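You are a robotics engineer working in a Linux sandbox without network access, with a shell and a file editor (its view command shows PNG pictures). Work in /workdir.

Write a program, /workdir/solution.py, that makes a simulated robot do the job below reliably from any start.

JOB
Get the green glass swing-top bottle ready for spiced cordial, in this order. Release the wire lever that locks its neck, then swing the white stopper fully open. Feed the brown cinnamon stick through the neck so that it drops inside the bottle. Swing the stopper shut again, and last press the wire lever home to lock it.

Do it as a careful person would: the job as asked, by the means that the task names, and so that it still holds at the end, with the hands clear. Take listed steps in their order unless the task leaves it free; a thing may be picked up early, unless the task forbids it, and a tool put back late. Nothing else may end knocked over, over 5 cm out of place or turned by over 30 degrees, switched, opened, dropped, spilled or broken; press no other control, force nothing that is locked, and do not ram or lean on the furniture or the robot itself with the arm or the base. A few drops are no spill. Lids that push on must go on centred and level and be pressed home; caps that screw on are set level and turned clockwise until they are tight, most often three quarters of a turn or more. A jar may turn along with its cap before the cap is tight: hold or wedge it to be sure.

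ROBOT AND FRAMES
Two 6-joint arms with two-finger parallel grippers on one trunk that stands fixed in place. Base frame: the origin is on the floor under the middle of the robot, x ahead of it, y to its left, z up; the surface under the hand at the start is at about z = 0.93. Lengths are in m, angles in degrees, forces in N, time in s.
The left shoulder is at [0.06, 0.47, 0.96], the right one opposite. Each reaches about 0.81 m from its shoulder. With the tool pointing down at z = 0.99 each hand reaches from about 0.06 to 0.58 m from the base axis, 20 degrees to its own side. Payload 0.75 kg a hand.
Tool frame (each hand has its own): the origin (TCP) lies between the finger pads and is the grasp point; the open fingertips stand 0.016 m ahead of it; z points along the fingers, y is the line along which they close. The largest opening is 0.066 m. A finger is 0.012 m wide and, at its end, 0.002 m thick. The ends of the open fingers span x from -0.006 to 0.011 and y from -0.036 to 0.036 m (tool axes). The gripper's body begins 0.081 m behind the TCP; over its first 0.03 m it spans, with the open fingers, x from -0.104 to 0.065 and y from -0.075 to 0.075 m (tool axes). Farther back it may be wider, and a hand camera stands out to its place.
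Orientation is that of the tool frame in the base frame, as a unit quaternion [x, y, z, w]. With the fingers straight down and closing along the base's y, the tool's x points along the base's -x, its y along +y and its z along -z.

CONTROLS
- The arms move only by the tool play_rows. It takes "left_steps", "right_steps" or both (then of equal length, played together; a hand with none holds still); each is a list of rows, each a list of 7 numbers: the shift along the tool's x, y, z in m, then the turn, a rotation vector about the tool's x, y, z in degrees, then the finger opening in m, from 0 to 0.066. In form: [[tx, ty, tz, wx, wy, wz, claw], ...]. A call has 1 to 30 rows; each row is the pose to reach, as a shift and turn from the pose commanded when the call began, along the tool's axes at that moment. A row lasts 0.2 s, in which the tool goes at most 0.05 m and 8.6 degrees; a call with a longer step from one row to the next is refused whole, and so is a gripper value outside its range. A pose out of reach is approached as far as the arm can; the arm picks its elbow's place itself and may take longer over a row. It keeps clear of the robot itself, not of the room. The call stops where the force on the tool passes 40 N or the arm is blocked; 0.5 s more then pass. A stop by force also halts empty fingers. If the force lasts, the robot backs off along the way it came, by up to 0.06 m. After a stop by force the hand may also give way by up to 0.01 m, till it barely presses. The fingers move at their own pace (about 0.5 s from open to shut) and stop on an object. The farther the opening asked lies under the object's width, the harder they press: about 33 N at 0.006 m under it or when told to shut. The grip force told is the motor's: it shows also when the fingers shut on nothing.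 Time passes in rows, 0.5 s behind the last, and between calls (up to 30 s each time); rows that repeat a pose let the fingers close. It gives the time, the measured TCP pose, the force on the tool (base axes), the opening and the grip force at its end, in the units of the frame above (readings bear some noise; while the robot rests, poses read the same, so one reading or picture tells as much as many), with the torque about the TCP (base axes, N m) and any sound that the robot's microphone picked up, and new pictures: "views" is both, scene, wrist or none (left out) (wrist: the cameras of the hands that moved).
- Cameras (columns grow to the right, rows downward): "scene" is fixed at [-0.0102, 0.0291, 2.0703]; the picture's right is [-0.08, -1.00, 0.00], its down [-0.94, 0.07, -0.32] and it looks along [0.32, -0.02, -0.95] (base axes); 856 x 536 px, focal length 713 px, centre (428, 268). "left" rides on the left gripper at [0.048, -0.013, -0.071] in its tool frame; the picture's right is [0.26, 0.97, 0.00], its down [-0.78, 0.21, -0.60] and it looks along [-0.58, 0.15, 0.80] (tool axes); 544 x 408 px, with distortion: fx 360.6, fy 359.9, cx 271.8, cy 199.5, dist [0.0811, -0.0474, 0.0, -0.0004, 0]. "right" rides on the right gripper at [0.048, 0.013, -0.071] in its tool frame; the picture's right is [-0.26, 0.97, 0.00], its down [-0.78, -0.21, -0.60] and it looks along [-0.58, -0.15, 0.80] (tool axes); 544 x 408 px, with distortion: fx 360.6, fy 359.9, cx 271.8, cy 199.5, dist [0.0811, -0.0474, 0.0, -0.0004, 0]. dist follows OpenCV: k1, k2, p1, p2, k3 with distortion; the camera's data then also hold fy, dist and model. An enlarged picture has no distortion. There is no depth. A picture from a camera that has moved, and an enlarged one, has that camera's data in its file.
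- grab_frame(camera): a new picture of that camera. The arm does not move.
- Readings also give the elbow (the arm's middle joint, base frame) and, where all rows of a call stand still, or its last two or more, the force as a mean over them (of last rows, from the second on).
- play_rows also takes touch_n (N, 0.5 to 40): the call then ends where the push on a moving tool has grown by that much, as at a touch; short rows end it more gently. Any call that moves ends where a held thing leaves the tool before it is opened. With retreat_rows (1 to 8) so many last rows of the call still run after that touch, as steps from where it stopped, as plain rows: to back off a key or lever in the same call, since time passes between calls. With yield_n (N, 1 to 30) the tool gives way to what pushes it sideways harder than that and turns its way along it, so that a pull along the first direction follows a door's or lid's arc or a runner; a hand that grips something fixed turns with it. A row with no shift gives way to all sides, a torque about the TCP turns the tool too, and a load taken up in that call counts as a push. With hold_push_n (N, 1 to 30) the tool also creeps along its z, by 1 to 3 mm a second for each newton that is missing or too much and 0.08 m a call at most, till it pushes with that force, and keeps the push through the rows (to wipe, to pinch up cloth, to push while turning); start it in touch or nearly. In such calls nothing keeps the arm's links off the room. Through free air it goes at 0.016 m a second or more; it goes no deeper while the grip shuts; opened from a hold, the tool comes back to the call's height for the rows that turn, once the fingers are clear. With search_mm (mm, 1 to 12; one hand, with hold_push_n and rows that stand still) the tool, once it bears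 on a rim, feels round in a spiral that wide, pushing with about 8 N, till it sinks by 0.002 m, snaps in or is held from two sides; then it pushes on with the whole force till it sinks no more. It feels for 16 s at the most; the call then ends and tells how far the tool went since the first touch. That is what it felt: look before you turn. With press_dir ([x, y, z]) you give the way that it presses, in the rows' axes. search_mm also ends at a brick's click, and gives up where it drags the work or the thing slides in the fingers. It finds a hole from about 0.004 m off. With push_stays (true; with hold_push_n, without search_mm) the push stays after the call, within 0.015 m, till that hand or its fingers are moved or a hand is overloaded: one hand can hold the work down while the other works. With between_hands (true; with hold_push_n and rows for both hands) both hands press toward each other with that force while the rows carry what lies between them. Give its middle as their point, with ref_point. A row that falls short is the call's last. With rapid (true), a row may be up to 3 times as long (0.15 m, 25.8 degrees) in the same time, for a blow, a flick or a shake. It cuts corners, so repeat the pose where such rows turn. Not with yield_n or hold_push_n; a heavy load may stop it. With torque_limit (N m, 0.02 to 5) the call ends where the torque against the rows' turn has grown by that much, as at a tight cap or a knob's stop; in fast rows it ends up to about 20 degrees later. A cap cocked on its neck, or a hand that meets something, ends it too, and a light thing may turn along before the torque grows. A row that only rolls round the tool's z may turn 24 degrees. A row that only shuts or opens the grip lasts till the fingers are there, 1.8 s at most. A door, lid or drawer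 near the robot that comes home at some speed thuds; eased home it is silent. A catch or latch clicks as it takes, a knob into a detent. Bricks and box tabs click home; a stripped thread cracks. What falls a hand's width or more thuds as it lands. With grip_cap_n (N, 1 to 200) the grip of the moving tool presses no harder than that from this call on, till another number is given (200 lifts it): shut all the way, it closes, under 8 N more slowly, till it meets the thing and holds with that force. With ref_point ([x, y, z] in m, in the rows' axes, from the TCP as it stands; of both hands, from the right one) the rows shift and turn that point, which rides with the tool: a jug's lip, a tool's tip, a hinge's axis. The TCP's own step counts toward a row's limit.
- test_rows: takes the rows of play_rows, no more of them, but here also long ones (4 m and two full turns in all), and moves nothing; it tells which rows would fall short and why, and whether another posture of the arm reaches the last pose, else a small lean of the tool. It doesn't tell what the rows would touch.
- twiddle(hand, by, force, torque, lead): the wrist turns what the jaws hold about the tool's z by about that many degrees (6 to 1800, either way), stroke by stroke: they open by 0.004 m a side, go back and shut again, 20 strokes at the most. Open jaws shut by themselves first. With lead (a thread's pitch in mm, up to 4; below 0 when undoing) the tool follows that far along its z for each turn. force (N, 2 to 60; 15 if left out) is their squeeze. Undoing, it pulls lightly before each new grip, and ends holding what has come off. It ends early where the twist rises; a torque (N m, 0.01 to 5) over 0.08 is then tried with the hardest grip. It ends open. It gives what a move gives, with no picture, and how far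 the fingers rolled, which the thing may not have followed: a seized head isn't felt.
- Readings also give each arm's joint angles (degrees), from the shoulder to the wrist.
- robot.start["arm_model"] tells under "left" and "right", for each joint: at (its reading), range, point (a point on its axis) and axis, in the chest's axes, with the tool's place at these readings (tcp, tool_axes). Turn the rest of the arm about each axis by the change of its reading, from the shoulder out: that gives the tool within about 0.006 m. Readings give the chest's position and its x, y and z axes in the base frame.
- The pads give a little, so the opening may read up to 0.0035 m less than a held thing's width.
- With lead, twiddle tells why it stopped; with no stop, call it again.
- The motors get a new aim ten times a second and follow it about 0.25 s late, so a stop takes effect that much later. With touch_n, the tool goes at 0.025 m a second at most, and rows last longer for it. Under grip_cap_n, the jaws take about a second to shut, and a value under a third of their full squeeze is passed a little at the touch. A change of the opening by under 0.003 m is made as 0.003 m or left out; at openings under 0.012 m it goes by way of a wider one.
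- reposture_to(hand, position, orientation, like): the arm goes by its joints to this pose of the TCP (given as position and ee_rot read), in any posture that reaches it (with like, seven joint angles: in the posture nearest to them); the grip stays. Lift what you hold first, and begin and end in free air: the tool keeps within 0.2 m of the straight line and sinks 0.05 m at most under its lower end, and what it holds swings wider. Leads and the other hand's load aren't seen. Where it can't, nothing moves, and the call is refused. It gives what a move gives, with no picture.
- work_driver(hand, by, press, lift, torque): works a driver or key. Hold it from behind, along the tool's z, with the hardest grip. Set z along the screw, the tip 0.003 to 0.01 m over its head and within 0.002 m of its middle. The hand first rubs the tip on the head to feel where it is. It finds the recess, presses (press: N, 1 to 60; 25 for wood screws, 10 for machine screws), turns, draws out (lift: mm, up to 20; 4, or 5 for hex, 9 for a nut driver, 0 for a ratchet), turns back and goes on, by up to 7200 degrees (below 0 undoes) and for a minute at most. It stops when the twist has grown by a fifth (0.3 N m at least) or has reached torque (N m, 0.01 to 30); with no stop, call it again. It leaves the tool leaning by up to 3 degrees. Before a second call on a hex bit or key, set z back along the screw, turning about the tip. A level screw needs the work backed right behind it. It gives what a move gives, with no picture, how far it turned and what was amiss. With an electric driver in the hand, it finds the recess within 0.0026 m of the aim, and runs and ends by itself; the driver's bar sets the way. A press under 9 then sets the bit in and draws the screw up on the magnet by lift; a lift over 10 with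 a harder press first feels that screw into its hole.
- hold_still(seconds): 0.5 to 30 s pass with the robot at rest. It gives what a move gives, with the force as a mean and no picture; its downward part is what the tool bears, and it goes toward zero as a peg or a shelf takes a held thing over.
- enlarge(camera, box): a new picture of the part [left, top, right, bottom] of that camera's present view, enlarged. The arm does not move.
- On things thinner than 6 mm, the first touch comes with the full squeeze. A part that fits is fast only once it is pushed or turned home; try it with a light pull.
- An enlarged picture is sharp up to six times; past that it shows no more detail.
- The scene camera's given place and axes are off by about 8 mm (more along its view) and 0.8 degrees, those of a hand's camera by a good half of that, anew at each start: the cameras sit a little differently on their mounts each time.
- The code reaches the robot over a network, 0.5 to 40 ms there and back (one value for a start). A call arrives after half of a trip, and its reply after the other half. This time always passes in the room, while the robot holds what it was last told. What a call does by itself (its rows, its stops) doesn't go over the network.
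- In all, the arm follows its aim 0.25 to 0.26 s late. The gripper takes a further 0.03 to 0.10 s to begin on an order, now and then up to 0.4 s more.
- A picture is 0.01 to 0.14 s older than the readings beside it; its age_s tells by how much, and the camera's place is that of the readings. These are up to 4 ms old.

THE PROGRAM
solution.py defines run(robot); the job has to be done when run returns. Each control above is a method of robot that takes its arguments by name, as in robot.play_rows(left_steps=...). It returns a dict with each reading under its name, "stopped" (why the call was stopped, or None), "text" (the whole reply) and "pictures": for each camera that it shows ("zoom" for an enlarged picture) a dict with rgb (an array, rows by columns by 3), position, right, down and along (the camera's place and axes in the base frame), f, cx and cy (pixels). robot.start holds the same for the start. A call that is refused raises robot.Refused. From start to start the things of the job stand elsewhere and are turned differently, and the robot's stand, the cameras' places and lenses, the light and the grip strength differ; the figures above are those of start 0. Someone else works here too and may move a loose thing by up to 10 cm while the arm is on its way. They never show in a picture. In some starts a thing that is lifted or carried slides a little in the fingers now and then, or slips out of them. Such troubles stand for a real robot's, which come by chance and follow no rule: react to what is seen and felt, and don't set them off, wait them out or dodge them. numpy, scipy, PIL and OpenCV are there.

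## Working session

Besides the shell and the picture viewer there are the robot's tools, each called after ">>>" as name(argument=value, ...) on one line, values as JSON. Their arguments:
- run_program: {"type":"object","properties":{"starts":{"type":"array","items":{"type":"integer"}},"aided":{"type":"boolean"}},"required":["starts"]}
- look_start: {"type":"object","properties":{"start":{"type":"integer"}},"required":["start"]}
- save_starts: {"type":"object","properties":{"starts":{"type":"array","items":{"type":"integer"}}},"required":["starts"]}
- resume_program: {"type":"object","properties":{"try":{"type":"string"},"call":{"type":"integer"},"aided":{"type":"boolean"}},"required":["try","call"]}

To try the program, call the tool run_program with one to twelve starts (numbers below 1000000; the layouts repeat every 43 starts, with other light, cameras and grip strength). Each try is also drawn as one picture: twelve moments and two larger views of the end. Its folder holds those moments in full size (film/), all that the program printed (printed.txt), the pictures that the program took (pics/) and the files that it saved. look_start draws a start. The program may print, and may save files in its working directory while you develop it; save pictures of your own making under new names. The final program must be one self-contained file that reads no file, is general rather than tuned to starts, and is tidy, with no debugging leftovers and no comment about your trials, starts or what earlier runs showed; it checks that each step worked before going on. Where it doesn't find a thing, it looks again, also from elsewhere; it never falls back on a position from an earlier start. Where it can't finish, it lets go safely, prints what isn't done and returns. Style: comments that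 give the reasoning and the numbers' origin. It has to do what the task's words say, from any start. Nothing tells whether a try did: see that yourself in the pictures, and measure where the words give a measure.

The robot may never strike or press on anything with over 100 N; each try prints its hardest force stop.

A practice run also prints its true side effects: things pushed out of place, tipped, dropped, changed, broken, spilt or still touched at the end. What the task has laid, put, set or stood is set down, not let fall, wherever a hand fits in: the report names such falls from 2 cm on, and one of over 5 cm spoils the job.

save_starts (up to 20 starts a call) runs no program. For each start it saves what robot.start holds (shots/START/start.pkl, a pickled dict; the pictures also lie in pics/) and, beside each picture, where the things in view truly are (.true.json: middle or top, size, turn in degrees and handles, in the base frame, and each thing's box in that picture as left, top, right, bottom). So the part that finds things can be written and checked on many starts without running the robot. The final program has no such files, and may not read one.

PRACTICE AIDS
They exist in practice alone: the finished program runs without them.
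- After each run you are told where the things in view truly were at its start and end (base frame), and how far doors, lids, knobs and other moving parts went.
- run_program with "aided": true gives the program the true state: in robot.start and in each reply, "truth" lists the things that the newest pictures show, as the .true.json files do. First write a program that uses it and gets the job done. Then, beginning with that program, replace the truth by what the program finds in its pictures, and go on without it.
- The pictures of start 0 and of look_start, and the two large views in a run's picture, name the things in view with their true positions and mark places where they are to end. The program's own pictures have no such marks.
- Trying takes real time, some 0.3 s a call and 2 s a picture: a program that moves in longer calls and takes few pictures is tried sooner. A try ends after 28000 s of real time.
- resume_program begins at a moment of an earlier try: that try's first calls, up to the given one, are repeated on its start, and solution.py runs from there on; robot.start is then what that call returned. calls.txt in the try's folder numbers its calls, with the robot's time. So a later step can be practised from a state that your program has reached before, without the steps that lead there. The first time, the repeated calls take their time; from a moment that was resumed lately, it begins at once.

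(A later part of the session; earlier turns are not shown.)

>>> run_program(starts=[16,22,26,31,1,37,19,32,38,18,4,42], aided=true)

```text
start 16: the program ran to its end; ended at 391 s after 257 calls; force stops 0; side effects: none; picture: runs/024_start16/film.png
truly, at the start (base frame, m): apple bottle wire lever middle [0.369, 0.012, 1.107], turned to -0.0 degrees (shut 0.0, open 60.0); apple bottle stopper middle [0.385, 0.006, 1.142], turned to -0.0 degrees (shut 0.0, open 130.0); cinnamon stick middle [0.451, -0.047, 0.934], turned 0.0 degrees; apple bottle middle [0.384, 0.006, 1.032], turned -112.0 degrees; pistachio middle [0.676, 0.484, 0.941], turned -33.0 degrees; pistachio middle [0.674, 0.516, 0.941], turned -148.0 degrees; grey bowl middle [0.685, 0.497, 0.962], turned 0.0 degrees; pistachio middle [0.684, 0.469, 0.942], turned 30.0 degrees; pistachio middle [0.686, 0.497, 0.941], turned 92.0 degrees; pistachio middle [0.685, 0.531, 0.943], turned 116.0 degrees; grounds cup middle [0.686, -0.45, 0.967], turned -90.0 degrees; coffee mill middle [0.71, -0.45, 1.011], turned -90.0 degrees; pistachio middle [0.694, 0.483, 0.942], turned 19.0 degrees; pistachio middle [0.693, 0.51, 0.941], turned 145.0 degrees
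truly, at the end (base frame, m): apple bottle wire lever middle [0.369, 0.007, 1.107], turned to -0.0 degrees (shut 0.0, open 60.0); apple bottle stopper middle [0.385, 0.0, 1.142], turned to -0.0 degrees (shut 0.0, open 130.0); apple bottle middle [0.384, 0.001, 1.032], turned -113.0 degrees; coffee mill crank middle [0.71, -0.506, 1.119], turned to -0.0 degrees (shut 0.0, open 360.0); pistachio middle [0.676, 0.484, 0.941], turned -33.0 degrees; pistachio middle [0.674, 0.516, 0.941], turned -148.0 degrees; grey bowl middle [0.685, 0.497, 0.962], turned 0.0 degrees; pistachio middle [0.684, 0.469, 0.942], turned 30.0 degrees; pistachio middle [0.686, 0.497, 0.941], turned 92.0 degrees; pistachio middle [0.685, 0.531, 0.943], turned 116.0 degrees; grounds cup middle [0.686, -0.45, 0.967], turned -90.0 degrees; coffee mill middle [0.71, -0.45, 1.011], turned -90.0 degrees; pistachio middle [0.694, 0.483, 0.942], turned 19.0 degrees; pistachio middle [0.693, 0.51, 0.941], turned 145.0 degrees
truly, parts that move: apple bottle wire lever turns from 0 (shut) to 60 (open) degrees: -0 at the start, -0 to 60 on the way, -0 at the end; apple bottle stopper turns from 0 (shut) to 130 (open) degrees: -0 at the start, -0 to 130 on the way, -0 at the end; drawer unit top drawer slides from 0 (shut) to 400 (open) mm: 0 at the start, 0 to 0 on the way, 0 at the end; coffee mill crank turns from 0 (shut) to 360 (open) degrees: -0 at the start, -0 to -0 on the way, -0 at the end; baking cabinet top drawer slides from 0 (shut) to 400 (open) mm: 0 at the start, 0 to 0 on the way, 0 at the end; drawer unit third drawer slides from 0 (shut) to 400 (open) mm: 0 at the start, 0 to 0 on the way, 0 at the end
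Done.

start 22: the program ran to its end; ended at 396 s after 265 calls; force stops 0; side effects: none; picture: runs/024_start22/film.png
truly, at the start (base frame, m): apple bottle wire lever middle [0.329, 0.072, 1.107], turned to -0.0 degrees (shut 0.0, open 60.0); apple bottle stopper middle [0.344, 0.081, 1.142], turned to -0.0 degrees (shut 0.0, open 130.0); cinnamon stick middle [0.462, -0.067, 0.934], turned -79.0 degrees; apple bottle middle [0.343, 0.081, 1.032], turned -58.0 degrees; coffee mill crank middle [0.66, -0.506, 1.119], turned to -0.0 degrees (shut 0.0, open 360.0); pistachio middle [0.603, 0.485, 0.942], turned -120.0 degrees; pistachio middle [0.603, 0.509, 0.942], turned -100.0 degrees; pistachio middle [0.613, 0.497, 0.941], turned -86.0 degrees; pistachio middle [0.619, 0.474, 0.942], turned -68.0 degrees; pistachio middle [0.617, 0.527, 0.942], turned 174.0 degrees; pistachio middle [0.626, 0.484, 0.941], turned -33.0 degrees; grey bowl middle [0.635, 0.497, 0.962], turned 0.0 degrees; pistachio middle [0.624, 0.516, 0.941], turned -148.0 degrees; pistachio middle [0.634, 0.469, 0.942], turned 30.0 degrees; pistachio middle [0.636, 0.497, 0.941], turned 92.0 degrees; pistachio middle [0.635, 0.531, 0.943], turned 116.0 degrees
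truly, at the end (base frame, m): apple bottle wire lever middle [0.32, 0.067, 1.107], turned to -0.0 degrees (shut 0.0, open 60.0); apple bottle stopper middle [0.334, 0.076, 1.142], turned to -0.0 degrees (shut 0.0, open 130.0); cinnamon stick middle [0.343, 0.064, 0.969], turned 51.0 degrees; apple bottle middle [0.334, 0.075, 1.032], turned -60.0 degrees; coffee mill crank middle [0.66, -0.506, 1.119], turned to -0.0 degrees (shut 0.0, open 360.0); pistachio middle [0.603, 0.485, 0.942], turned -120.0 degrees; pistachio middle [0.603, 0.509, 0.942], turned -100.0 degrees; pistachio middle [0.613, 0.497, 0.941], turned -86.0 degrees; pistachio middle [0.619, 0.474, 0.942], turned -68.0 degrees; pistachio middle [0.617, 0.527, 0.942], turned 174.0 degrees; pistachio middle [0.626, 0.484, 0.941], turned -33.0 degrees; grey bowl middle [0.635, 0.497, 0.962], turned 0.0 degrees; pistachio middle [0.624, 0.516, 0.941], turned -148.0 degrees; pistachio middle [0.634, 0.469, 0.942], turned 30.0 degrees; pistachio middle [0.636, 0.497, 0.941], turned 92.0 degrees; pistachio middle [0.635, 0.531, 0.943], turned 116.0 degrees
truly, parts that move: apple bottle wire lever turns from 0 (shut) to 60 (open) degrees: -0 at the start, -0 to 60 on the way, -0 at the end; apple bottle stopper turns from 0 (shut) to 130 (open) degrees: -0 at the start, -0 to 130 on the way, -0 at the end; coffee mill crank turns from 0 (shut) to 360 (open) degrees: -0 at the start, -0 to -0 on the way, -0 at the end; baking cabinet top drawer slides from 0 (shut) to 400 (open) mm: 0 at the start, 0 to 0 on the way, 0 at the end; drawer unit top drawer slides from 0 (shut) to 400 (open) mm: 0 at the start, 0 to 0 on the way, 0 at the end; drawer unit third drawer slides from 0 (shut) to 400 (open) mm: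 0 at the start, 0 to 0 on the way, 0 at the end
Done.

start 26: the program ran to its end; ended at 492 s after 331 calls; force stops 0; side effects: none; picture: runs/024_start26/film.png
truly, at the start (base frame, m): apple bottle wire lever middle [0.611, 0.172, 1.107], turned to -0.0 degrees (shut 0.0, open 60.0); apple bottle stopper middle [0.619, 0.157, 1.142], turned to -0.0 degrees (shut 0.0, open 130.0); cinnamon stick middle [0.503, -0.039, 0.934], turned -135.0 degrees; apple bottle middle [0.619, 0.158, 1.032], turned -150.0 degrees; coffee mill crank middle [0.71, -0.456, 1.119], turned to -0.0 degrees (shut 0.0, open 360.0); pistachio middle [0.653, 0.535, 0.942], turned -120.0 degrees; pistachio middle [0.653, 0.559, 0.942], turned -100.0 degrees; pistachio middle [0.663, 0.547, 0.941], turned -86.0 degrees; pistachio middle [0.669, 0.524, 0.942], turned -68.0 degrees; pistachio middle [0.676, 0.534, 0.941], turned -33.0 degrees; coffee canister middle [0.68, -0.57, 0.97], turned -90.0 degrees; pistachio middle [0.667, 0.577, 0.942], turned 174.0 degrees; grey bowl middle [0.685, 0.547, 0.962], turned 0.0 degrees; pistachio middle [0.674, 0.566, 0.941], turned -148.0 degrees; pistachio middle [0.684, 0.519, 0.942], turned 30.0 degrees; pistachio middle [0.686, 0.547, 0.941], turned 92.0 degrees
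truly, at the end (base frame, m): apple bottle wire lever middle [0.621, 0.172, 1.107], turned to -0.0 degrees (shut 0.0, open 60.0); apple bottle stopper middle [0.63, 0.157, 1.142], turned to -0.0 degrees (shut 0.0, open 130.0); cinnamon stick middle [0.627, 0.143, 0.969], turned -23.0 degrees; apple bottle middle [0.63, 0.158, 1.032], turned -148.0 degrees; coffee mill crank middle [0.71, -0.456, 1.119], turned to -0.0 degrees (shut 0.0, open 360.0); pistachio middle [0.653, 0.535, 0.942], turned -120.0 degrees; pistachio middle [0.653, 0.559, 0.942], turned -100.0 degrees; pistachio middle [0.663, 0.547, 0.941], turned -86.0 degrees; pistachio middle [0.669, 0.524, 0.942], turned -68.0 degrees; coffee canister middle [0.68, -0.57, 0.97], turned -90.0 degrees; pistachio middle [0.676, 0.534, 0.941], turned -33.0 degrees; pistachio middle [0.667, 0.577, 0.942], turned 174.0 degrees; grey bowl middle [0.685, 0.547, 0.962], turned 0.0 degrees; pistachio middle [0.674, 0.566, 0.941], turned -148.0 degrees; pistachio middle [0.684, 0.519, 0.942], turned 30.0 degrees; pistachio middle [0.686, 0.547, 0.941], turned 92.0 degrees
truly, parts that move: apple bottle wire lever turns from 0 (shut) to 60 (open) degrees: -0 at the start, -0 to 60 on the way, -0 at the end; apple bottle stopper turns from 0 (shut) to 130 (open) degrees: -0 at the start, -0 to 130 on the way, -0 at the end; coffee mill crank turns from 0 (shut) to 360 (open) degrees: -0 at the start, -0 to -0 on the way, -0 at the end; drawer unit top drawer slides from 0 (shut) to 400 (open) mm: 0 at the start, 0 to 0 on the way, 0 at the end; baking cabinet top drawer slides from 0 (shut) to 400 (open) mm: 0 at the start, 0 to 0 on the way, 0 at the end; drawer unit third drawer slides from 0 (shut) to 400 (open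) mm: 0 at the start, 0 to 0 on the way, 0 at the end
Could not release the wire lever: the left arm was stopped: stopped in row 4 (left hand): the held thing left the tool; the commanded pose is now the measured one.
Done.

start 31: the program ran to its end; ended at 416 s after 265 calls; force stops 0; side effects: none; picture: runs/024_start31/film.png
truly, at the start (base frame, m): apple bottle wire lever middle [0.361, -0.03, 1.107], turned to -0.0 degrees (shut 0.0, open 60.0); apple bottle stopper middle [0.372, -0.018, 1.142], turned to -0.0 degrees (shut 0.0, open 130.0); cinnamon stick middle [0.574, -0.117, 0.934], turned -179.0 degrees; apple bottle middle [0.372, -0.018, 1.032], turned -41.0 degrees; pistachio middle [0.603, 0.485, 0.942], turned -120.0 degrees; pistachio middle [0.603, 0.509, 0.942], turned -100.0 degrees; pistachio middle [0.613, 0.497, 0.941], turned -86.0 degrees; pistachio middle [0.619, 0.474, 0.942], turned -68.0 degrees; pistachio middle [0.617, 0.527, 0.942], turned 174.0 degrees; pistachio middle [0.626, 0.484, 0.941], turned -33.0 degrees; grey bowl middle [0.635, 0.497, 0.962], turned 0.0 degrees; pistachio middle [0.624, 0.516, 0.941], turned -148.0 degrees; pistachio middle [0.634, 0.469, 0.942], turned 30.0 degrees; pistachio middle [0.636, 0.497, 0.941], turned 92.0 degrees; grounds cup middle [0.636, -0.45, 0.967], turned -90.0 degrees; coffee mill middle [0.66, -0.45, 1.011], turned -90.0 degrees
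truly, at the end (base frame, m): apple bottle wire lever middle [0.366, -0.037, 1.107], turned to -0.0 degrees (shut 0.0, open 60.0); apple bottle stopper middle [0.377, -0.023, 1.142], turned to -0.0 degrees (shut 0.0, open 130.0); cinnamon stick middle [0.374, -0.035, 0.969], turned 66.0 degrees; apple bottle middle [0.377, -0.024, 1.032], turned -38.0 degrees; coffee mill crank middle [0.66, -0.506, 1.119], turned to -0.0 degrees (shut 0.0, open 360.0); pistachio middle [0.603, 0.485, 0.942], turned -120.0 degrees; pistachio middle [0.603, 0.509, 0.942], turned -100.0 degrees; pistachio middle [0.613, 0.497, 0.941], turned -86.0 degrees; pistachio middle [0.619, 0.474, 0.942], turned -68.0 degrees; pistachio middle [0.617, 0.527, 0.942], turned 174.0 degrees; pistachio middle [0.626, 0.484, 0.941], turned -33.0 degrees; grey bowl middle [0.635, 0.497, 0.962], turned 0.0 degrees; pistachio middle [0.624, 0.516, 0.941], turned -148.0 degrees; pistachio middle [0.634, 0.469, 0.942], turned 30.0 degrees; pistachio middle [0.636, 0.497, 0.941], turned 92.0 degrees; grounds cup middle [0.636, -0.45, 0.967], turned -90.0 degrees
truly, parts that move: apple bottle wire lever turns from 0 (shut) to 60 (open) degrees: -0 at the start, -0 to 60 on the way, -0 at the end; apple bottle stopper turns from 0 (shut) to 130 (open) degrees: -0 at the start, -0 to 130 on the way, -0 at the end; mug wall cupboard flap turns from 0 (shut) to 85 (open) degrees: 0 at the start, 0 to 0 on the way, 0 at the end; baking cabinet top drawer slides from 0 (shut) to 400 (open) mm: 0 at the start, 0 to 0 on the way, 0 at the end; drawer unit top drawer slides from 0 (shut) to 400 (open) mm: 0 at the start, 0 to 0 on the way, 0 at the end; coffee mill crank turns from 0 (shut) to 360 (open) degrees: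 -0 at the start, -0 to -0 on the way, -0 at the end; drawer unit third drawer slides from 0 (shut) to 400 (open) mm: 0 at the start, 0 to 0 on the way, 0 at the end
Could not put the bottle back: the left arm was stopped: stopped in row 3 (left hand): the held thing left the tool; the commanded pose is now the measured one.
Done.

start 1: the program ran to its end; ended at 435 s after 275 calls; force stops 0; side effects: none; picture: runs/024_start1/film.png
truly, at the start (base frame, m): apple bottle wire lever middle [0.455, -0.012, 1.107], turned to -0.0 degrees (shut 0.0, open 60.0); apple bottle stopper middle [0.456, 0.005, 1.142], turned to -0.0 degrees (shut 0.0, open 130.0); cinnamon stick middle [0.587, -0.15, 0.934], turned -18.0 degrees; apple bottle middle [0.456, 0.004, 1.032], turned -4.0 degrees; pistachio middle [0.603, 0.409, 0.942], turned -100.0 degrees; pistachio middle [0.603, 0.385, 0.942], turned -120.0 degrees; dip bowl middle [0.605, 0.595, 0.96], turned 0.0 degrees; pistachio middle [0.617, 0.427, 0.942], turned 174.0 degrees; pistachio middle [0.613, 0.397, 0.941], turned -86.0 degrees; pistachio middle [0.624, 0.416, 0.941], turned -148.0 degrees; pistachio middle [0.619, 0.374, 0.942], turned -68.0 degrees; grey bowl middle [0.635, 0.397, 0.962], turned 0.0 degrees; pistachio middle [0.635, 0.431, 0.943], turned 116.0 degrees; pistachio middle [0.626, 0.384, 0.941], turned -33.0 degrees; pistachio middle [0.636, 0.397, 0.941], turned 92.0 degrees; grounds cup middle [0.636, -0.55, 0.967], turned -90.0 degrees
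truly, at the end (base frame, m): apple bottle wire lever middle [0.455, -0.01, 1.107], turned to -0.0 degrees (shut 0.0, open 60.0); apple bottle stopper middle [0.456, 0.007, 1.142], turned to -0.0 degrees (shut 0.0, open 130.0); cinnamon stick middle [0.457, 0.007, 0.969], turned -59.0 degrees; apple bottle middle [0.456, 0.007, 1.032], turned -4.0 degrees; pistachio middle [0.603, 0.409, 0.942], turned -100.0 degrees; pistachio middle [0.603, 0.385, 0.942], turned -120.0 degrees; dip bowl middle [0.605, 0.595, 0.96], turned 0.0 degrees; pistachio middle [0.617, 0.427, 0.942], turned 174.0 degrees; pistachio middle [0.613, 0.397, 0.941], turned -86.0 degrees; coffee mill crank middle [0.66, -0.606, 1.119], turned to -0.0 degrees (shut 0.0, open 360.0); pistachio middle [0.624, 0.416, 0.941], turned -148.0 degrees; pistachio middle [0.619, 0.374, 0.942], turned -68.0 degrees; grey bowl middle [0.635, 0.397, 0.962], turned 0.0 degrees; pistachio middle [0.635, 0.431, 0.943], turned 116.0 degrees; pistachio middle [0.626, 0.384, 0.941], turned -33.0 degrees; pistachio middle [0.636, 0.397, 0.941], turned 92.0 degrees
truly, parts that move: apple bottle wire lever turns from 0 (shut) to 60 (open) degrees: -0 at the start, -0 to 60 on the way, -0 at the end; apple bottle stopper turns from 0 (shut) to 130 (open) degrees: -0 at the start, -0 to 130 on the way, -0 at the end; drawer unit top drawer slides from 0 (shut) to 400 (open) mm: 0 at the start, 0 to 0 on the way, 0 at the end; coffee mill crank turns from 0 (shut) to 360 (open) degrees: -0 at the start, -0 to -0 on the way, -0 at the end
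Could not drop the cinnamon stick into the bottle: the stick is not in the fingers.
Done.

start 37: the program ran to its end; ended at 524 s after 362 calls; force stops 0; side effects: none; picture: runs/024_start37/film.png
truly, at the start (base frame, m): apple bottle wire lever middle [0.485, 0.077, 1.107], turned to -0.0 degrees (shut 0.0, open 60.0); apple bottle stopper middle [0.499, 0.067, 1.142], turned to -0.0 degrees (shut 0.0, open 130.0); cinnamon stick middle [0.637, -0.277, 0.934], turned 121.0 degrees; apple bottle middle [0.498, 0.067, 1.032], turned -128.0 degrees
truly, at the end (base frame, m): apple bottle wire lever middle [0.489, 0.074, 1.107], turned to -0.0 degrees (shut 0.0, open 60.0); apple bottle stopper middle [0.503, 0.065, 1.142], turned to -0.0 degrees (shut 0.0, open 130.0); cinnamon stick middle [0.507, 0.051, 0.968], turned -5.0 degrees; apple bottle middle [0.503, 0.065, 1.032], turned -121.0 degrees
truly, parts that move: apple bottle wire lever turns from 0 (shut) to 60 (open) degrees: -0 at the start, -0 to 60 on the way, -0 at the end; apple bottle stopper turns from 0 (shut) to 130 (open) degrees: -0 at the start, -0 to 130 on the way, -0 at the end; drawer unit top drawer slides from 0 (shut) to 400 (open) mm: 0 at the start, 0 to 0 on the way, 0 at the end; coffee mill crank turns from 0 (shut) to 360 (open) degrees: -0 at the start, -0 to -0 on the way, -0 at the end; coffee maker switch turns from 0 (shut) to 24 (open) degrees: -0 at the start, -0 to -0 on the way, -0 at the end; baking cabinet top drawer slides from 0 (shut) to 400 (open) mm: 0 at the start, 0 to 0 on the way, 0 at the end; drawer unit third drawer slides from 0 (shut) to 400 (open) mm: 0 at the start, 0 to 0 on the way, 0 at the end
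Could not drop the cinnamon stick into the bottle: the stick was not seen where it should be.
Could not put the bottle back: the left arm was stopped: stopped in row 3 (left hand): the held thing left the tool; the commanded pose is now the measured one.
Done.

start 19: the program ran to its end; ended at 367 s after 245 calls; force stops 0; side effects: none; picture: runs/024_start19/film.png
truly, at the start (base frame, m): apple bottle wire lever middle [0.425, -0.003, 1.107], turned to -0.0 degrees (shut 0.0, open 60.0); apple bottle stopper middle [0.428, -0.02, 1.142], turned to -0.0 degrees (shut 0.0, open 130.0); cinnamon stick middle [0.373, -0.118, 0.934], turned -49.0 degrees; apple bottle middle [0.428, -0.019, 1.032], turned -170.0 degrees; pistachio middle [0.613, 0.397, 0.941], turned -86.0 degrees; dip bowl middle [0.605, 0.595, 0.96], turned 0.0 degrees; pistachio middle [0.624, 0.416, 0.941], turned -148.0 degrees; pistachio middle [0.619, 0.374, 0.942], turned -68.0 degrees; grey bowl middle [0.635, 0.397, 0.962], turned 0.0 degrees; pistachio middle [0.635, 0.431, 0.943], turned 116.0 degrees; pistachio middle [0.626, 0.384, 0.941], turned -33.0 degrees; pistachio middle [0.636, 0.397, 0.941], turned 92.0 degrees; pistachio middle [0.643, 0.41, 0.941], turned 145.0 degrees; grounds cup middle [0.636, -0.55, 0.967], turned -90.0 degrees; coffee mill middle [0.66, -0.55, 1.011], turned -90.0 degrees; pistachio middle [0.634, 0.369, 0.942], turned 30.0 degrees
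truly, at the end (base frame, m): apple bottle wire lever middle [0.426, 0.002, 1.107], turned to -0.0 degrees (shut 0.0, open 60.0); apple bottle stopper middle [0.43, -0.015, 1.142], turned to -0.0 degrees (shut 0.0, open 130.0); cinnamon stick middle [0.417, -0.009, 0.969], turned -156.0 degrees; apple bottle middle [0.43, -0.014, 1.032], turned -166.0 degrees; pistachio middle [0.613, 0.397, 0.941], turned -86.0 degrees; dip bowl middle [0.605, 0.595, 0.96], turned 0.0 degrees; pistachio middle [0.624, 0.416, 0.941], turned -148.0 degrees; pistachio middle [0.619, 0.374, 0.942], turned -68.0 degrees; grey bowl middle [0.635, 0.397, 0.962], turned 0.0 degrees; pistachio middle [0.635, 0.431, 0.943], turned 116.0 degrees; pistachio middle [0.626, 0.384, 0.941], turned -33.0 degrees; pistachio middle [0.636, 0.397, 0.941], turned 92.0 degrees; pistachio middle [0.643, 0.41, 0.941], turned 145.0 degrees; pistachio middle [0.634, 0.369, 0.942], turned 30.0 degrees; grounds cup middle [0.636, -0.55, 0.967], turned -90.0 degrees; coffee mill middle [0.66, -0.55, 1.011], turned -90.0 degrees
truly, parts that move: apple bottle wire lever turns from 0 (shut) to 60 (open) degrees: -0 at the start, -0 to 60 on the way, -0 at the end; apple bottle stopper turns from 0 (shut) to 130 (open) degrees: -0 at the start, -0 to 130 on the way, -0 at the end; drawer unit top drawer slides from 0 (shut) to 400 (open) mm: 0 at the start, 0 to 0 on the way, 0 at the end
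Done.

start 32: the program ran to its end; ended at 513 s after 503 calls; force stops 1, the hardest at 40 N; side effects: swing bottle tipped; swing bottle was pushed out of place; picture: runs/024_start32/film.png
truly, at the start (base frame, m): apple bottle wire lever middle [0.466, 0.041, 1.107], turned to -0.0 degrees (shut 0.0, open 60.0); apple bottle stopper middle [0.458, 0.026, 1.142], turned to -0.0 degrees (shut 0.0, open 130.0); cinnamon stick middle [0.402, -0.078, 0.934], turned 123.0 degrees; apple bottle middle [0.458, 0.027, 1.032], turned 150.0 degrees; coffee mill crank middle [0.66, -0.556, 1.119], turned to -0.0 degrees (shut 0.0, open 360.0); pistachio middle [0.603, 0.459, 0.942], turned -100.0 degrees; pistachio middle [0.603, 0.435, 0.942], turned -120.0 degrees; pistachio middle [0.613, 0.447, 0.941], turned -86.0 degrees; pistachio middle [0.617, 0.477, 0.942], turned 174.0 degrees; pistachio middle [0.619, 0.424, 0.942], turned -68.0 degrees; pistachio middle [0.624, 0.466, 0.941], turned -148.0 degrees; grey bowl middle [0.635, 0.447, 0.962], turned 0.0 degrees; pistachio middle [0.626, 0.434, 0.941], turned -33.0 degrees; pistachio middle [0.635, 0.481, 0.943], turned 116.0 degrees; pistachio middle [0.636, 0.447, 0.941], turned 92.0 degrees; pistachio middle [0.634, 0.419, 0.942], turned 30.0 degrees
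truly, at the end (base frame, m): apple bottle wire lever middle [0.35, 0.206, 0.975], turned to -0.0 degrees (shut 0.0, open 60.0); apple bottle stopper middle [0.337, 0.239, 0.959], turned to 0.5 degrees (shut 0.0, open 130.0); cinnamon stick middle [0.402, -0.078, 0.934], turned 123.0 degrees; apple bottle middle [0.357, 0.132, 0.962], turned 10.0 degrees; coffee mill crank middle [0.66, -0.556, 1.119], turned to -0.0 degrees (shut 0.0, open 360.0); pistachio middle [0.603, 0.459, 0.942], turned -100.0 degrees; pistachio middle [0.603, 0.435, 0.942], turned -120.0 degrees; pistachio middle [0.613, 0.447, 0.941], turned -86.0 degrees; pistachio middle [0.617, 0.477, 0.942], turned 174.0 degrees; pistachio middle [0.619, 0.424, 0.942], turned -68.0 degrees; pistachio middle [0.624, 0.466, 0.941], turned -148.0 degrees; grey bowl middle [0.635, 0.447, 0.962], turned 0.0 degrees; pistachio middle [0.626, 0.434, 0.941], turned -33.0 degrees; pistachio middle [0.635, 0.481, 0.943], turned 116.0 degrees; pistachio middle [0.636, 0.447, 0.941], turned 92.0 degrees; grounds cup middle [0.636, -0.5, 0.967], turned -90.0 degrees
truly, parts that move: apple bottle wire lever turns from 0 (shut) to 60 (open) degrees: -0 at the start, -0.1 to -0 on the way, -0 at the end; apple bottle stopper turns from 0 (shut) to 130 (open) degrees: -0 at the start, -0 to 0.5 on the way, 0.5 at the end; coffee mill crank turns from 0 (shut) to 360 (open) degrees: -0 at the start, -0 to -0 on the way, -0 at the end; drawer unit top drawer slides from 0 (shut) to 400 (open) mm: 0 at the start, 0 to 0 on the way, 0 at the end
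Could not release the wire lever: the left arm was stopped: stopped in row 4 (left hand): the force on the tool passed its limit at 40 N (the readings are from after the stop); the commanded pose is now the measured one.
Could not release the wire lever: the bottle was not found.
Could not release the wire lever: the bottle was not found.
Could not release the wire lever: the bottle was not found.
Could not release the wire lever: the bottle was not found.
Could not release the wire lever: the bottle was not found.
Not done: release the wire lever; swing the stopper open; drop the cinnamon stick into the bottle; swing the stopper shut; press the wire lever home; put the bottle back.

start 38: the program ran to its end; ended at 397 s after 261 calls; force stops 0; side effects: none; picture: runs/024_start38/film.png
truly, at the start (base frame, m): apple bottle wire lever middle [0.417, 0.039, 1.107], turned to -0.0 degrees (shut 0.0, open 60.0); apple bottle stopper middle [0.434, 0.036, 1.142], turned to -0.0 degrees (shut 0.0, open 130.0); cinnamon stick middle [0.443, -0.094, 0.934], turned -31.0 degrees; apple bottle middle [0.433, 0.036, 1.032], turned -101.0 degrees; pistachio middle [0.653, 0.459, 0.942], turned -100.0 degrees; pistachio middle [0.653, 0.435, 0.942], turned -120.0 degrees; pistachio middle [0.663, 0.447, 0.941], turned -86.0 degrees; pistachio middle [0.667, 0.477, 0.942], turned 174.0 degrees; pistachio middle [0.669, 0.424, 0.942], turned -68.0 degrees; pistachio middle [0.674, 0.466, 0.941], turned -148.0 degrees; pistachio middle [0.676, 0.434, 0.941], turned -33.0 degrees; grey bowl middle [0.685, 0.447, 0.962], turned 0.0 degrees; pistachio middle [0.685, 0.481, 0.943], turned 116.0 degrees; pistachio middle [0.686, 0.447, 0.941],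 turned 92.0 degrees; pistachio middle [0.684, 0.419, 0.942], turned 30.0 degrees; dip bowl middle [0.655, 0.645, 0.96], turned 0.0 degrees
truly, at the end (base frame, m): apple bottle wire lever middle [0.42, 0.032, 1.107], turned to -0.0 degrees (shut 0.0, open 60.0); apple bottle stopper middle [0.436, 0.028, 1.142], turned to -0.0 degrees (shut 0.0, open 130.0); cinnamon stick middle [0.441, 0.017, 0.968], turned -159.0 degrees; apple bottle middle [0.436, 0.028, 1.032], turned -104.0 degrees; pistachio middle [0.653, 0.459, 0.942], turned -100.0 degrees; pistachio middle [0.653, 0.435, 0.942], turned -120.0 degrees; pistachio middle [0.663, 0.447, 0.941], turned -86.0 degrees; pistachio middle [0.667, 0.477, 0.942], turned 174.0 degrees; pistachio middle [0.669, 0.424, 0.942], turned -68.0 degrees; pistachio middle [0.674, 0.466, 0.941], turned -148.0 degrees; pistachio middle [0.676, 0.434, 0.941], turned -33.0 degrees; grey bowl middle [0.685, 0.447, 0.962], turned 0.0 degrees; pistachio middle [0.685, 0.481, 0.943], turned 116.0 degrees; pistachio middle [0.686, 0.447, 0.941], turned 92.0 degrees; pistachio middle [0.684, 0.419, 0.942], turned 30.0 degrees; dip bowl middle [0.655, 0.645, 0.96], turned 0.0 degrees
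truly, parts that move: apple bottle wire lever turns from 0 (shut) to 60 (open) degrees: -0 at the start, -0 to 60 on the way, -0 at the end; apple bottle stopper turns from 0 (shut) to 130 (open) degrees: -0 at the start, -0 to 130 on the way, -0 at the end; drawer unit top drawer slides from 0 (shut) to 400 (open) mm: 0 at the start, 0 to 0 on the way, 0 at the end; coffee mill crank turns from 0 (shut) to 360 (open) degrees: -0 at the start, -0 to -0 on the way, -0 at the end; drawer unit third drawer slides from 0 (shut) to 400 (open) mm: 0 at the start, 0 to 0 on the way, 0 at the end
Done.

start 18: the program ran to its end; ended at 363 s after 236 calls; force stops 0; side effects: none; picture: runs/024_start18/film.png
truly, at the start (base frame, m): apple bottle wire lever middle [0.591, 0.149, 1.107], turned to -0.0 degrees (shut 0.0, open 60.0); apple bottle stopper middle [0.581, 0.135, 1.142], turned to -0.0 degrees (shut 0.0, open 130.0); cinnamon stick middle [0.481, -0.104, 0.934], turned 141.0 degrees; apple bottle middle [0.581, 0.136, 1.032], turned 142.0 degrees; coffee mill crank middle [0.71, -0.506, 1.119], turned to -0.0 degrees (shut 0.0, open 360.0); pistachio middle [0.653, 0.485, 0.942], turned -120.0 degrees; pistachio middle [0.653, 0.509, 0.942], turned -100.0 degrees; pistachio middle [0.663, 0.497, 0.941], turned -86.0 degrees; pistachio middle [0.669, 0.474, 0.942], turned -68.0 degrees; pistachio middle [0.667, 0.527, 0.942], turned 174.0 degrees; pistachio middle [0.676, 0.484, 0.941], turned -33.0 degrees; pistachio middle [0.674, 0.516, 0.941], turned -148.0 degrees; grey bowl middle [0.685, 0.497, 0.962], turned 0.0 degrees; pistachio middle [0.684, 0.469, 0.942], turned 30.0 degrees; pistachio middle [0.686, 0.497, 0.941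], turned 92.0 degrees; pistachio middle [0.685, 0.531, 0.943], turned 116.0 degrees
truly, at the end (base frame, m): apple bottle wire lever middle [0.585, 0.164, 1.107], turned to -0.0 degrees (shut 0.0, open 60.0); apple bottle stopper middle [0.576, 0.15, 1.142], turned to -0.0 degrees (shut 0.0, open 130.0); cinnamon stick middle [0.588, 0.154, 0.968], turned -89.0 degrees; apple bottle middle [0.576, 0.151, 1.032], turned 146.0 degrees; coffee mill crank middle [0.71, -0.506, 1.119], turned to -0.0 degrees (shut 0.0, open 360.0); pistachio middle [0.653, 0.485, 0.942], turned -120.0 degrees; pistachio middle [0.653, 0.509, 0.942], turned -100.0 degrees; pistachio middle [0.663, 0.497, 0.941], turned -86.0 degrees; pistachio middle [0.669, 0.474, 0.942], turned -68.0 degrees; pistachio middle [0.667, 0.527, 0.942], turned 174.0 degrees; pistachio middle [0.676, 0.484, 0.941], turned -33.0 degrees; pistachio middle [0.674, 0.516, 0.941], turned -148.0 degrees; grey bowl middle [0.685, 0.497, 0.962], turned 0.0 degrees; pistachio middle [0.684, 0.469, 0.942], turned 30.0 degrees; pistachio middle [0.686, 0.497, 0.941], turned 92.0 degrees; pistachio middle [0.685, 0.531, 0.943], turned 116.0 degrees
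truly, parts that move: apple bottle wire lever turns from 0 (shut) to 60 (open) degrees: -0 at the start, -0 to 60 on the way, -0 at the end; apple bottle stopper turns from 0 (shut) to 130 (open) degrees: -0 at the start, -0 to 130 on the way, -0 at the end; coffee mill crank turns from 0 (shut) to 360 (open) degrees: -0 at the start, -0 to -0 on the way, -0 at the end; drawer unit top drawer slides from 0 (shut) to 400 (open) mm: 0 at the start, 0 to 0 on the way, 0 at the end; baking cabinet top drawer slides from 0 (shut) to 400 (open) mm: 0 at the start, 0 to 0 on the way, 0 at the end
Could not drop the cinnamon stick into the bottle: the stick was not seen where it should be.
Done.

start 4: the program ran to its end; ended at 324 s after 208 calls; force stops 0; side effects: none; picture: runs/024_start4/film.png
truly, at the start (base frame, m): apple bottle wire lever middle [0.448, 0.089, 1.107], turned to -0.0 degrees (shut 0.0, open 60.0); apple bottle stopper middle [0.441, 0.073, 1.142], turned to -0.0 degrees (shut 0.0, open 130.0); cinnamon stick middle [0.29, -0.15, 0.934], turned 169.0 degrees; apple bottle middle [0.441, 0.074, 1.032], turned 154.0 degrees; coffee mill crank middle [0.61, -0.456, 1.119], turned to -0.0 degrees (shut 0.0, open 360.0); pistachio middle [0.553, 0.535, 0.942], turned -120.0 degrees; pistachio middle [0.553, 0.559, 0.942], turned -100.0 degrees; pistachio middle [0.569, 0.524, 0.942], turned -68.0 degrees; pistachio middle [0.563, 0.547, 0.941], turned -86.0 degrees; coffee canister middle [0.58, -0.57, 0.97], turned -90.0 degrees; pistachio middle [0.576, 0.534, 0.941], turned -33.0 degrees; grey bowl middle [0.585, 0.547, 0.962], turned 0.0 degrees; pistachio middle [0.567, 0.577, 0.942], turned 174.0 degrees; pistachio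 middle [0.584, 0.519, 0.942], turned 30.0 degrees; pistachio middle [0.574, 0.566, 0.941], turned -148.0 degrees; coffee mill middle [0.61, -0.4, 1.011], turned -90.0 degrees
truly, at the end (base frame, m): apple bottle wire lever middle [0.459, 0.078, 1.107], turned to -0.0 degrees (shut 0.0, open 60.0); apple bottle stopper middle [0.451, 0.063, 1.142], turned to -0.0 degrees (shut 0.0, open 130.0); cinnamon stick middle [0.45, 0.062, 0.969], turned -82.0 degrees; apple bottle middle [0.451, 0.063, 1.032], turned 152.0 degrees; coffee mill crank middle [0.61, -0.456, 1.119], turned to -0.0 degrees (shut 0.0, open 360.0); pistachio middle [0.553, 0.535, 0.942], turned -120.0 degrees; pistachio middle [0.553, 0.559, 0.942], turned -100.0 degrees; pistachio middle [0.569, 0.524, 0.942], turned -68.0 degrees; pistachio middle [0.563, 0.547, 0.941], turned -86.0 degrees; coffee canister middle [0.58, -0.57, 0.97], turned -90.0 degrees; pistachio middle [0.576, 0.534, 0.941], turned -33.0 degrees; grey bowl middle [0.585, 0.547, 0.962], turned 0.0 degrees; pistachio middle [0.567, 0.577, 0.942], turned 174.0 degrees; pistachio middle [0.584, 0.519, 0.942], turned 30.0 degrees; pistachio middle [0.574, 0.566, 0.941], turned -148.0 degrees; coffee mill middle [0.61, -0.4, 1.011], turned -90.0 degrees
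truly, parts that move: apple bottle wire lever turns from 0 (shut) to 60 (open) degrees: -0 at the start, -0 to 60 on the way, -0 at the end; apple bottle stopper turns from 0 (shut) to 130 (open) degrees: -0 at the start, -0 to 130 on the way, -0 at the end; coffee mill crank turns from 0 (shut) to 360 (open) degrees: -0 at the start, -0 to -0 on the way, -0 at the end; mug wall cupboard flap turns from 0 (shut) to 85 (open) degrees: 0 at the start, 0 to 0 on the way, 0 at the end; baking cabinet top drawer slides from 0 (shut) to 400 (open) mm: 0 at the start, 0 to 0 on the way, 0 at the end; drawer unit top drawer slides from 0 (shut) to 400 (open) mm: 0 at the start, 0 to 0 on the way, 0 at the end; coffee maker switch turns from 0 (shut) to 24 (open) degrees: -0 at the start, -0 to -0 on the way, -0 at the end
Done.

start 42: the program ran to its end; ended at 352 s after 224 calls; force stops 0; side effects: none; picture: runs/024_start42/film.png
truly, at the start (base frame, m): apple bottle wire lever middle [0.488, 0.061, 1.107], turned to -0.0 degrees (shut 0.0, open 60.0); apple bottle stopper middle [0.503, 0.07, 1.142], turned to -0.0 degrees (shut 0.0, open 130.0); cinnamon stick middle [0.382, -0.156, 0.934], turned -33.0 degrees; apple bottle middle [0.502, 0.07, 1.032], turned -58.0 degrees; coffee mill crank middle [0.61, -0.456, 1.119], turned to -0.0 degrees (shut 0.0, open 360.0); pistachio middle [0.553, 0.535, 0.942], turned -120.0 degrees; pistachio middle [0.553, 0.559, 0.942], turned -100.0 degrees; pistachio middle [0.569, 0.524, 0.942], turned -68.0 degrees; pistachio middle [0.563, 0.547, 0.941], turned -86.0 degrees; pistachio middle [0.576, 0.534, 0.941], turned -33.0 degrees; grey bowl middle [0.585, 0.547, 0.962], turned 0.0 degrees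; coffee canister middle [0.58, -0.57, 0.97], turned -90.0 degrees; pistachio middle [0.567, 0.577, 0.942], turned 174.0 degrees; pistachio middle [0.584, 0.519, 0.942], turned 30.0 degrees; pistachio middle [0.574, 0.566, 0.941], turned -148.0 degrees; coffee mill middle [0.61, -0.4, 1.011], turned -90.0 degrees
truly, at the end (base frame, m): apple bottle wire lever middle [0.492, 0.059, 1.107], turned to -0.0 degrees (shut 0.0, open 60.0); apple bottle stopper middle [0.507, 0.068, 1.142], turned to -0.0 degrees (shut 0.0, open 130.0); cinnamon stick middle [0.519, 0.064, 0.968], turned -114.0 degrees; apple bottle middle [0.506, 0.068, 1.032], turned -59.0 degrees; coffee mill crank middle [0.61, -0.456, 1.119], turned to -0.0 degrees (shut 0.0, open 360.0); pistachio middle [0.553, 0.535, 0.942], turned -120.0 degrees; pistachio middle [0.553, 0.559, 0.942], turned -100.0 degrees; pistachio middle [0.569, 0.524, 0.942], turned -68.0 degrees; pistachio middle [0.563, 0.547, 0.941], turned -86.0 degrees; pistachio middle [0.576, 0.534, 0.941], turned -33.0 degrees; grey bowl middle [0.585, 0.547, 0.962], turned 0.0 degrees; coffee canister middle [0.58, -0.57, 0.97], turned -90.0 degrees; pistachio middle [0.567, 0.577, 0.942], turned 174.0 degrees; pistachio middle [0.584, 0.519, 0.942], turned 30.0 degrees; pistachio middle [0.574, 0.566, 0.941], turned -148.0 degrees; coffee mill middle [0.61, -0.4, 1.011], turned -90.0 degrees
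truly, parts that move: apple bottle wire lever turns from 0 (shut) to 60 (open) degrees: -0 at the start, -0 to 60 on the way, -0 at the end; apple bottle stopper turns from 0 (shut) to 130 (open) degrees: -0 at the start, -0 to 130 on the way, -0 at the end; coffee mill crank turns from 0 (shut) to 360 (open) degrees: -0 at the start, -0 to -0 on the way, -0 at the end; mug wall cupboard flap turns from 0 (shut) to 85 (open) degrees: 0 at the start, 0 to 0 on the way, 0 at the end; baking cabinet top drawer slides from 0 (shut) to 400 (open) mm: 0 at the start, 0 to 0 on the way, 0 at the end; drawer unit top drawer slides from 0 (shut) to 400 (open) mm: 0 at the start, 0 to 0 on the way, 0 at the end
Could not drop the cinnamon stick into the bottle: the stick was not seen where it should be.
Done.
```

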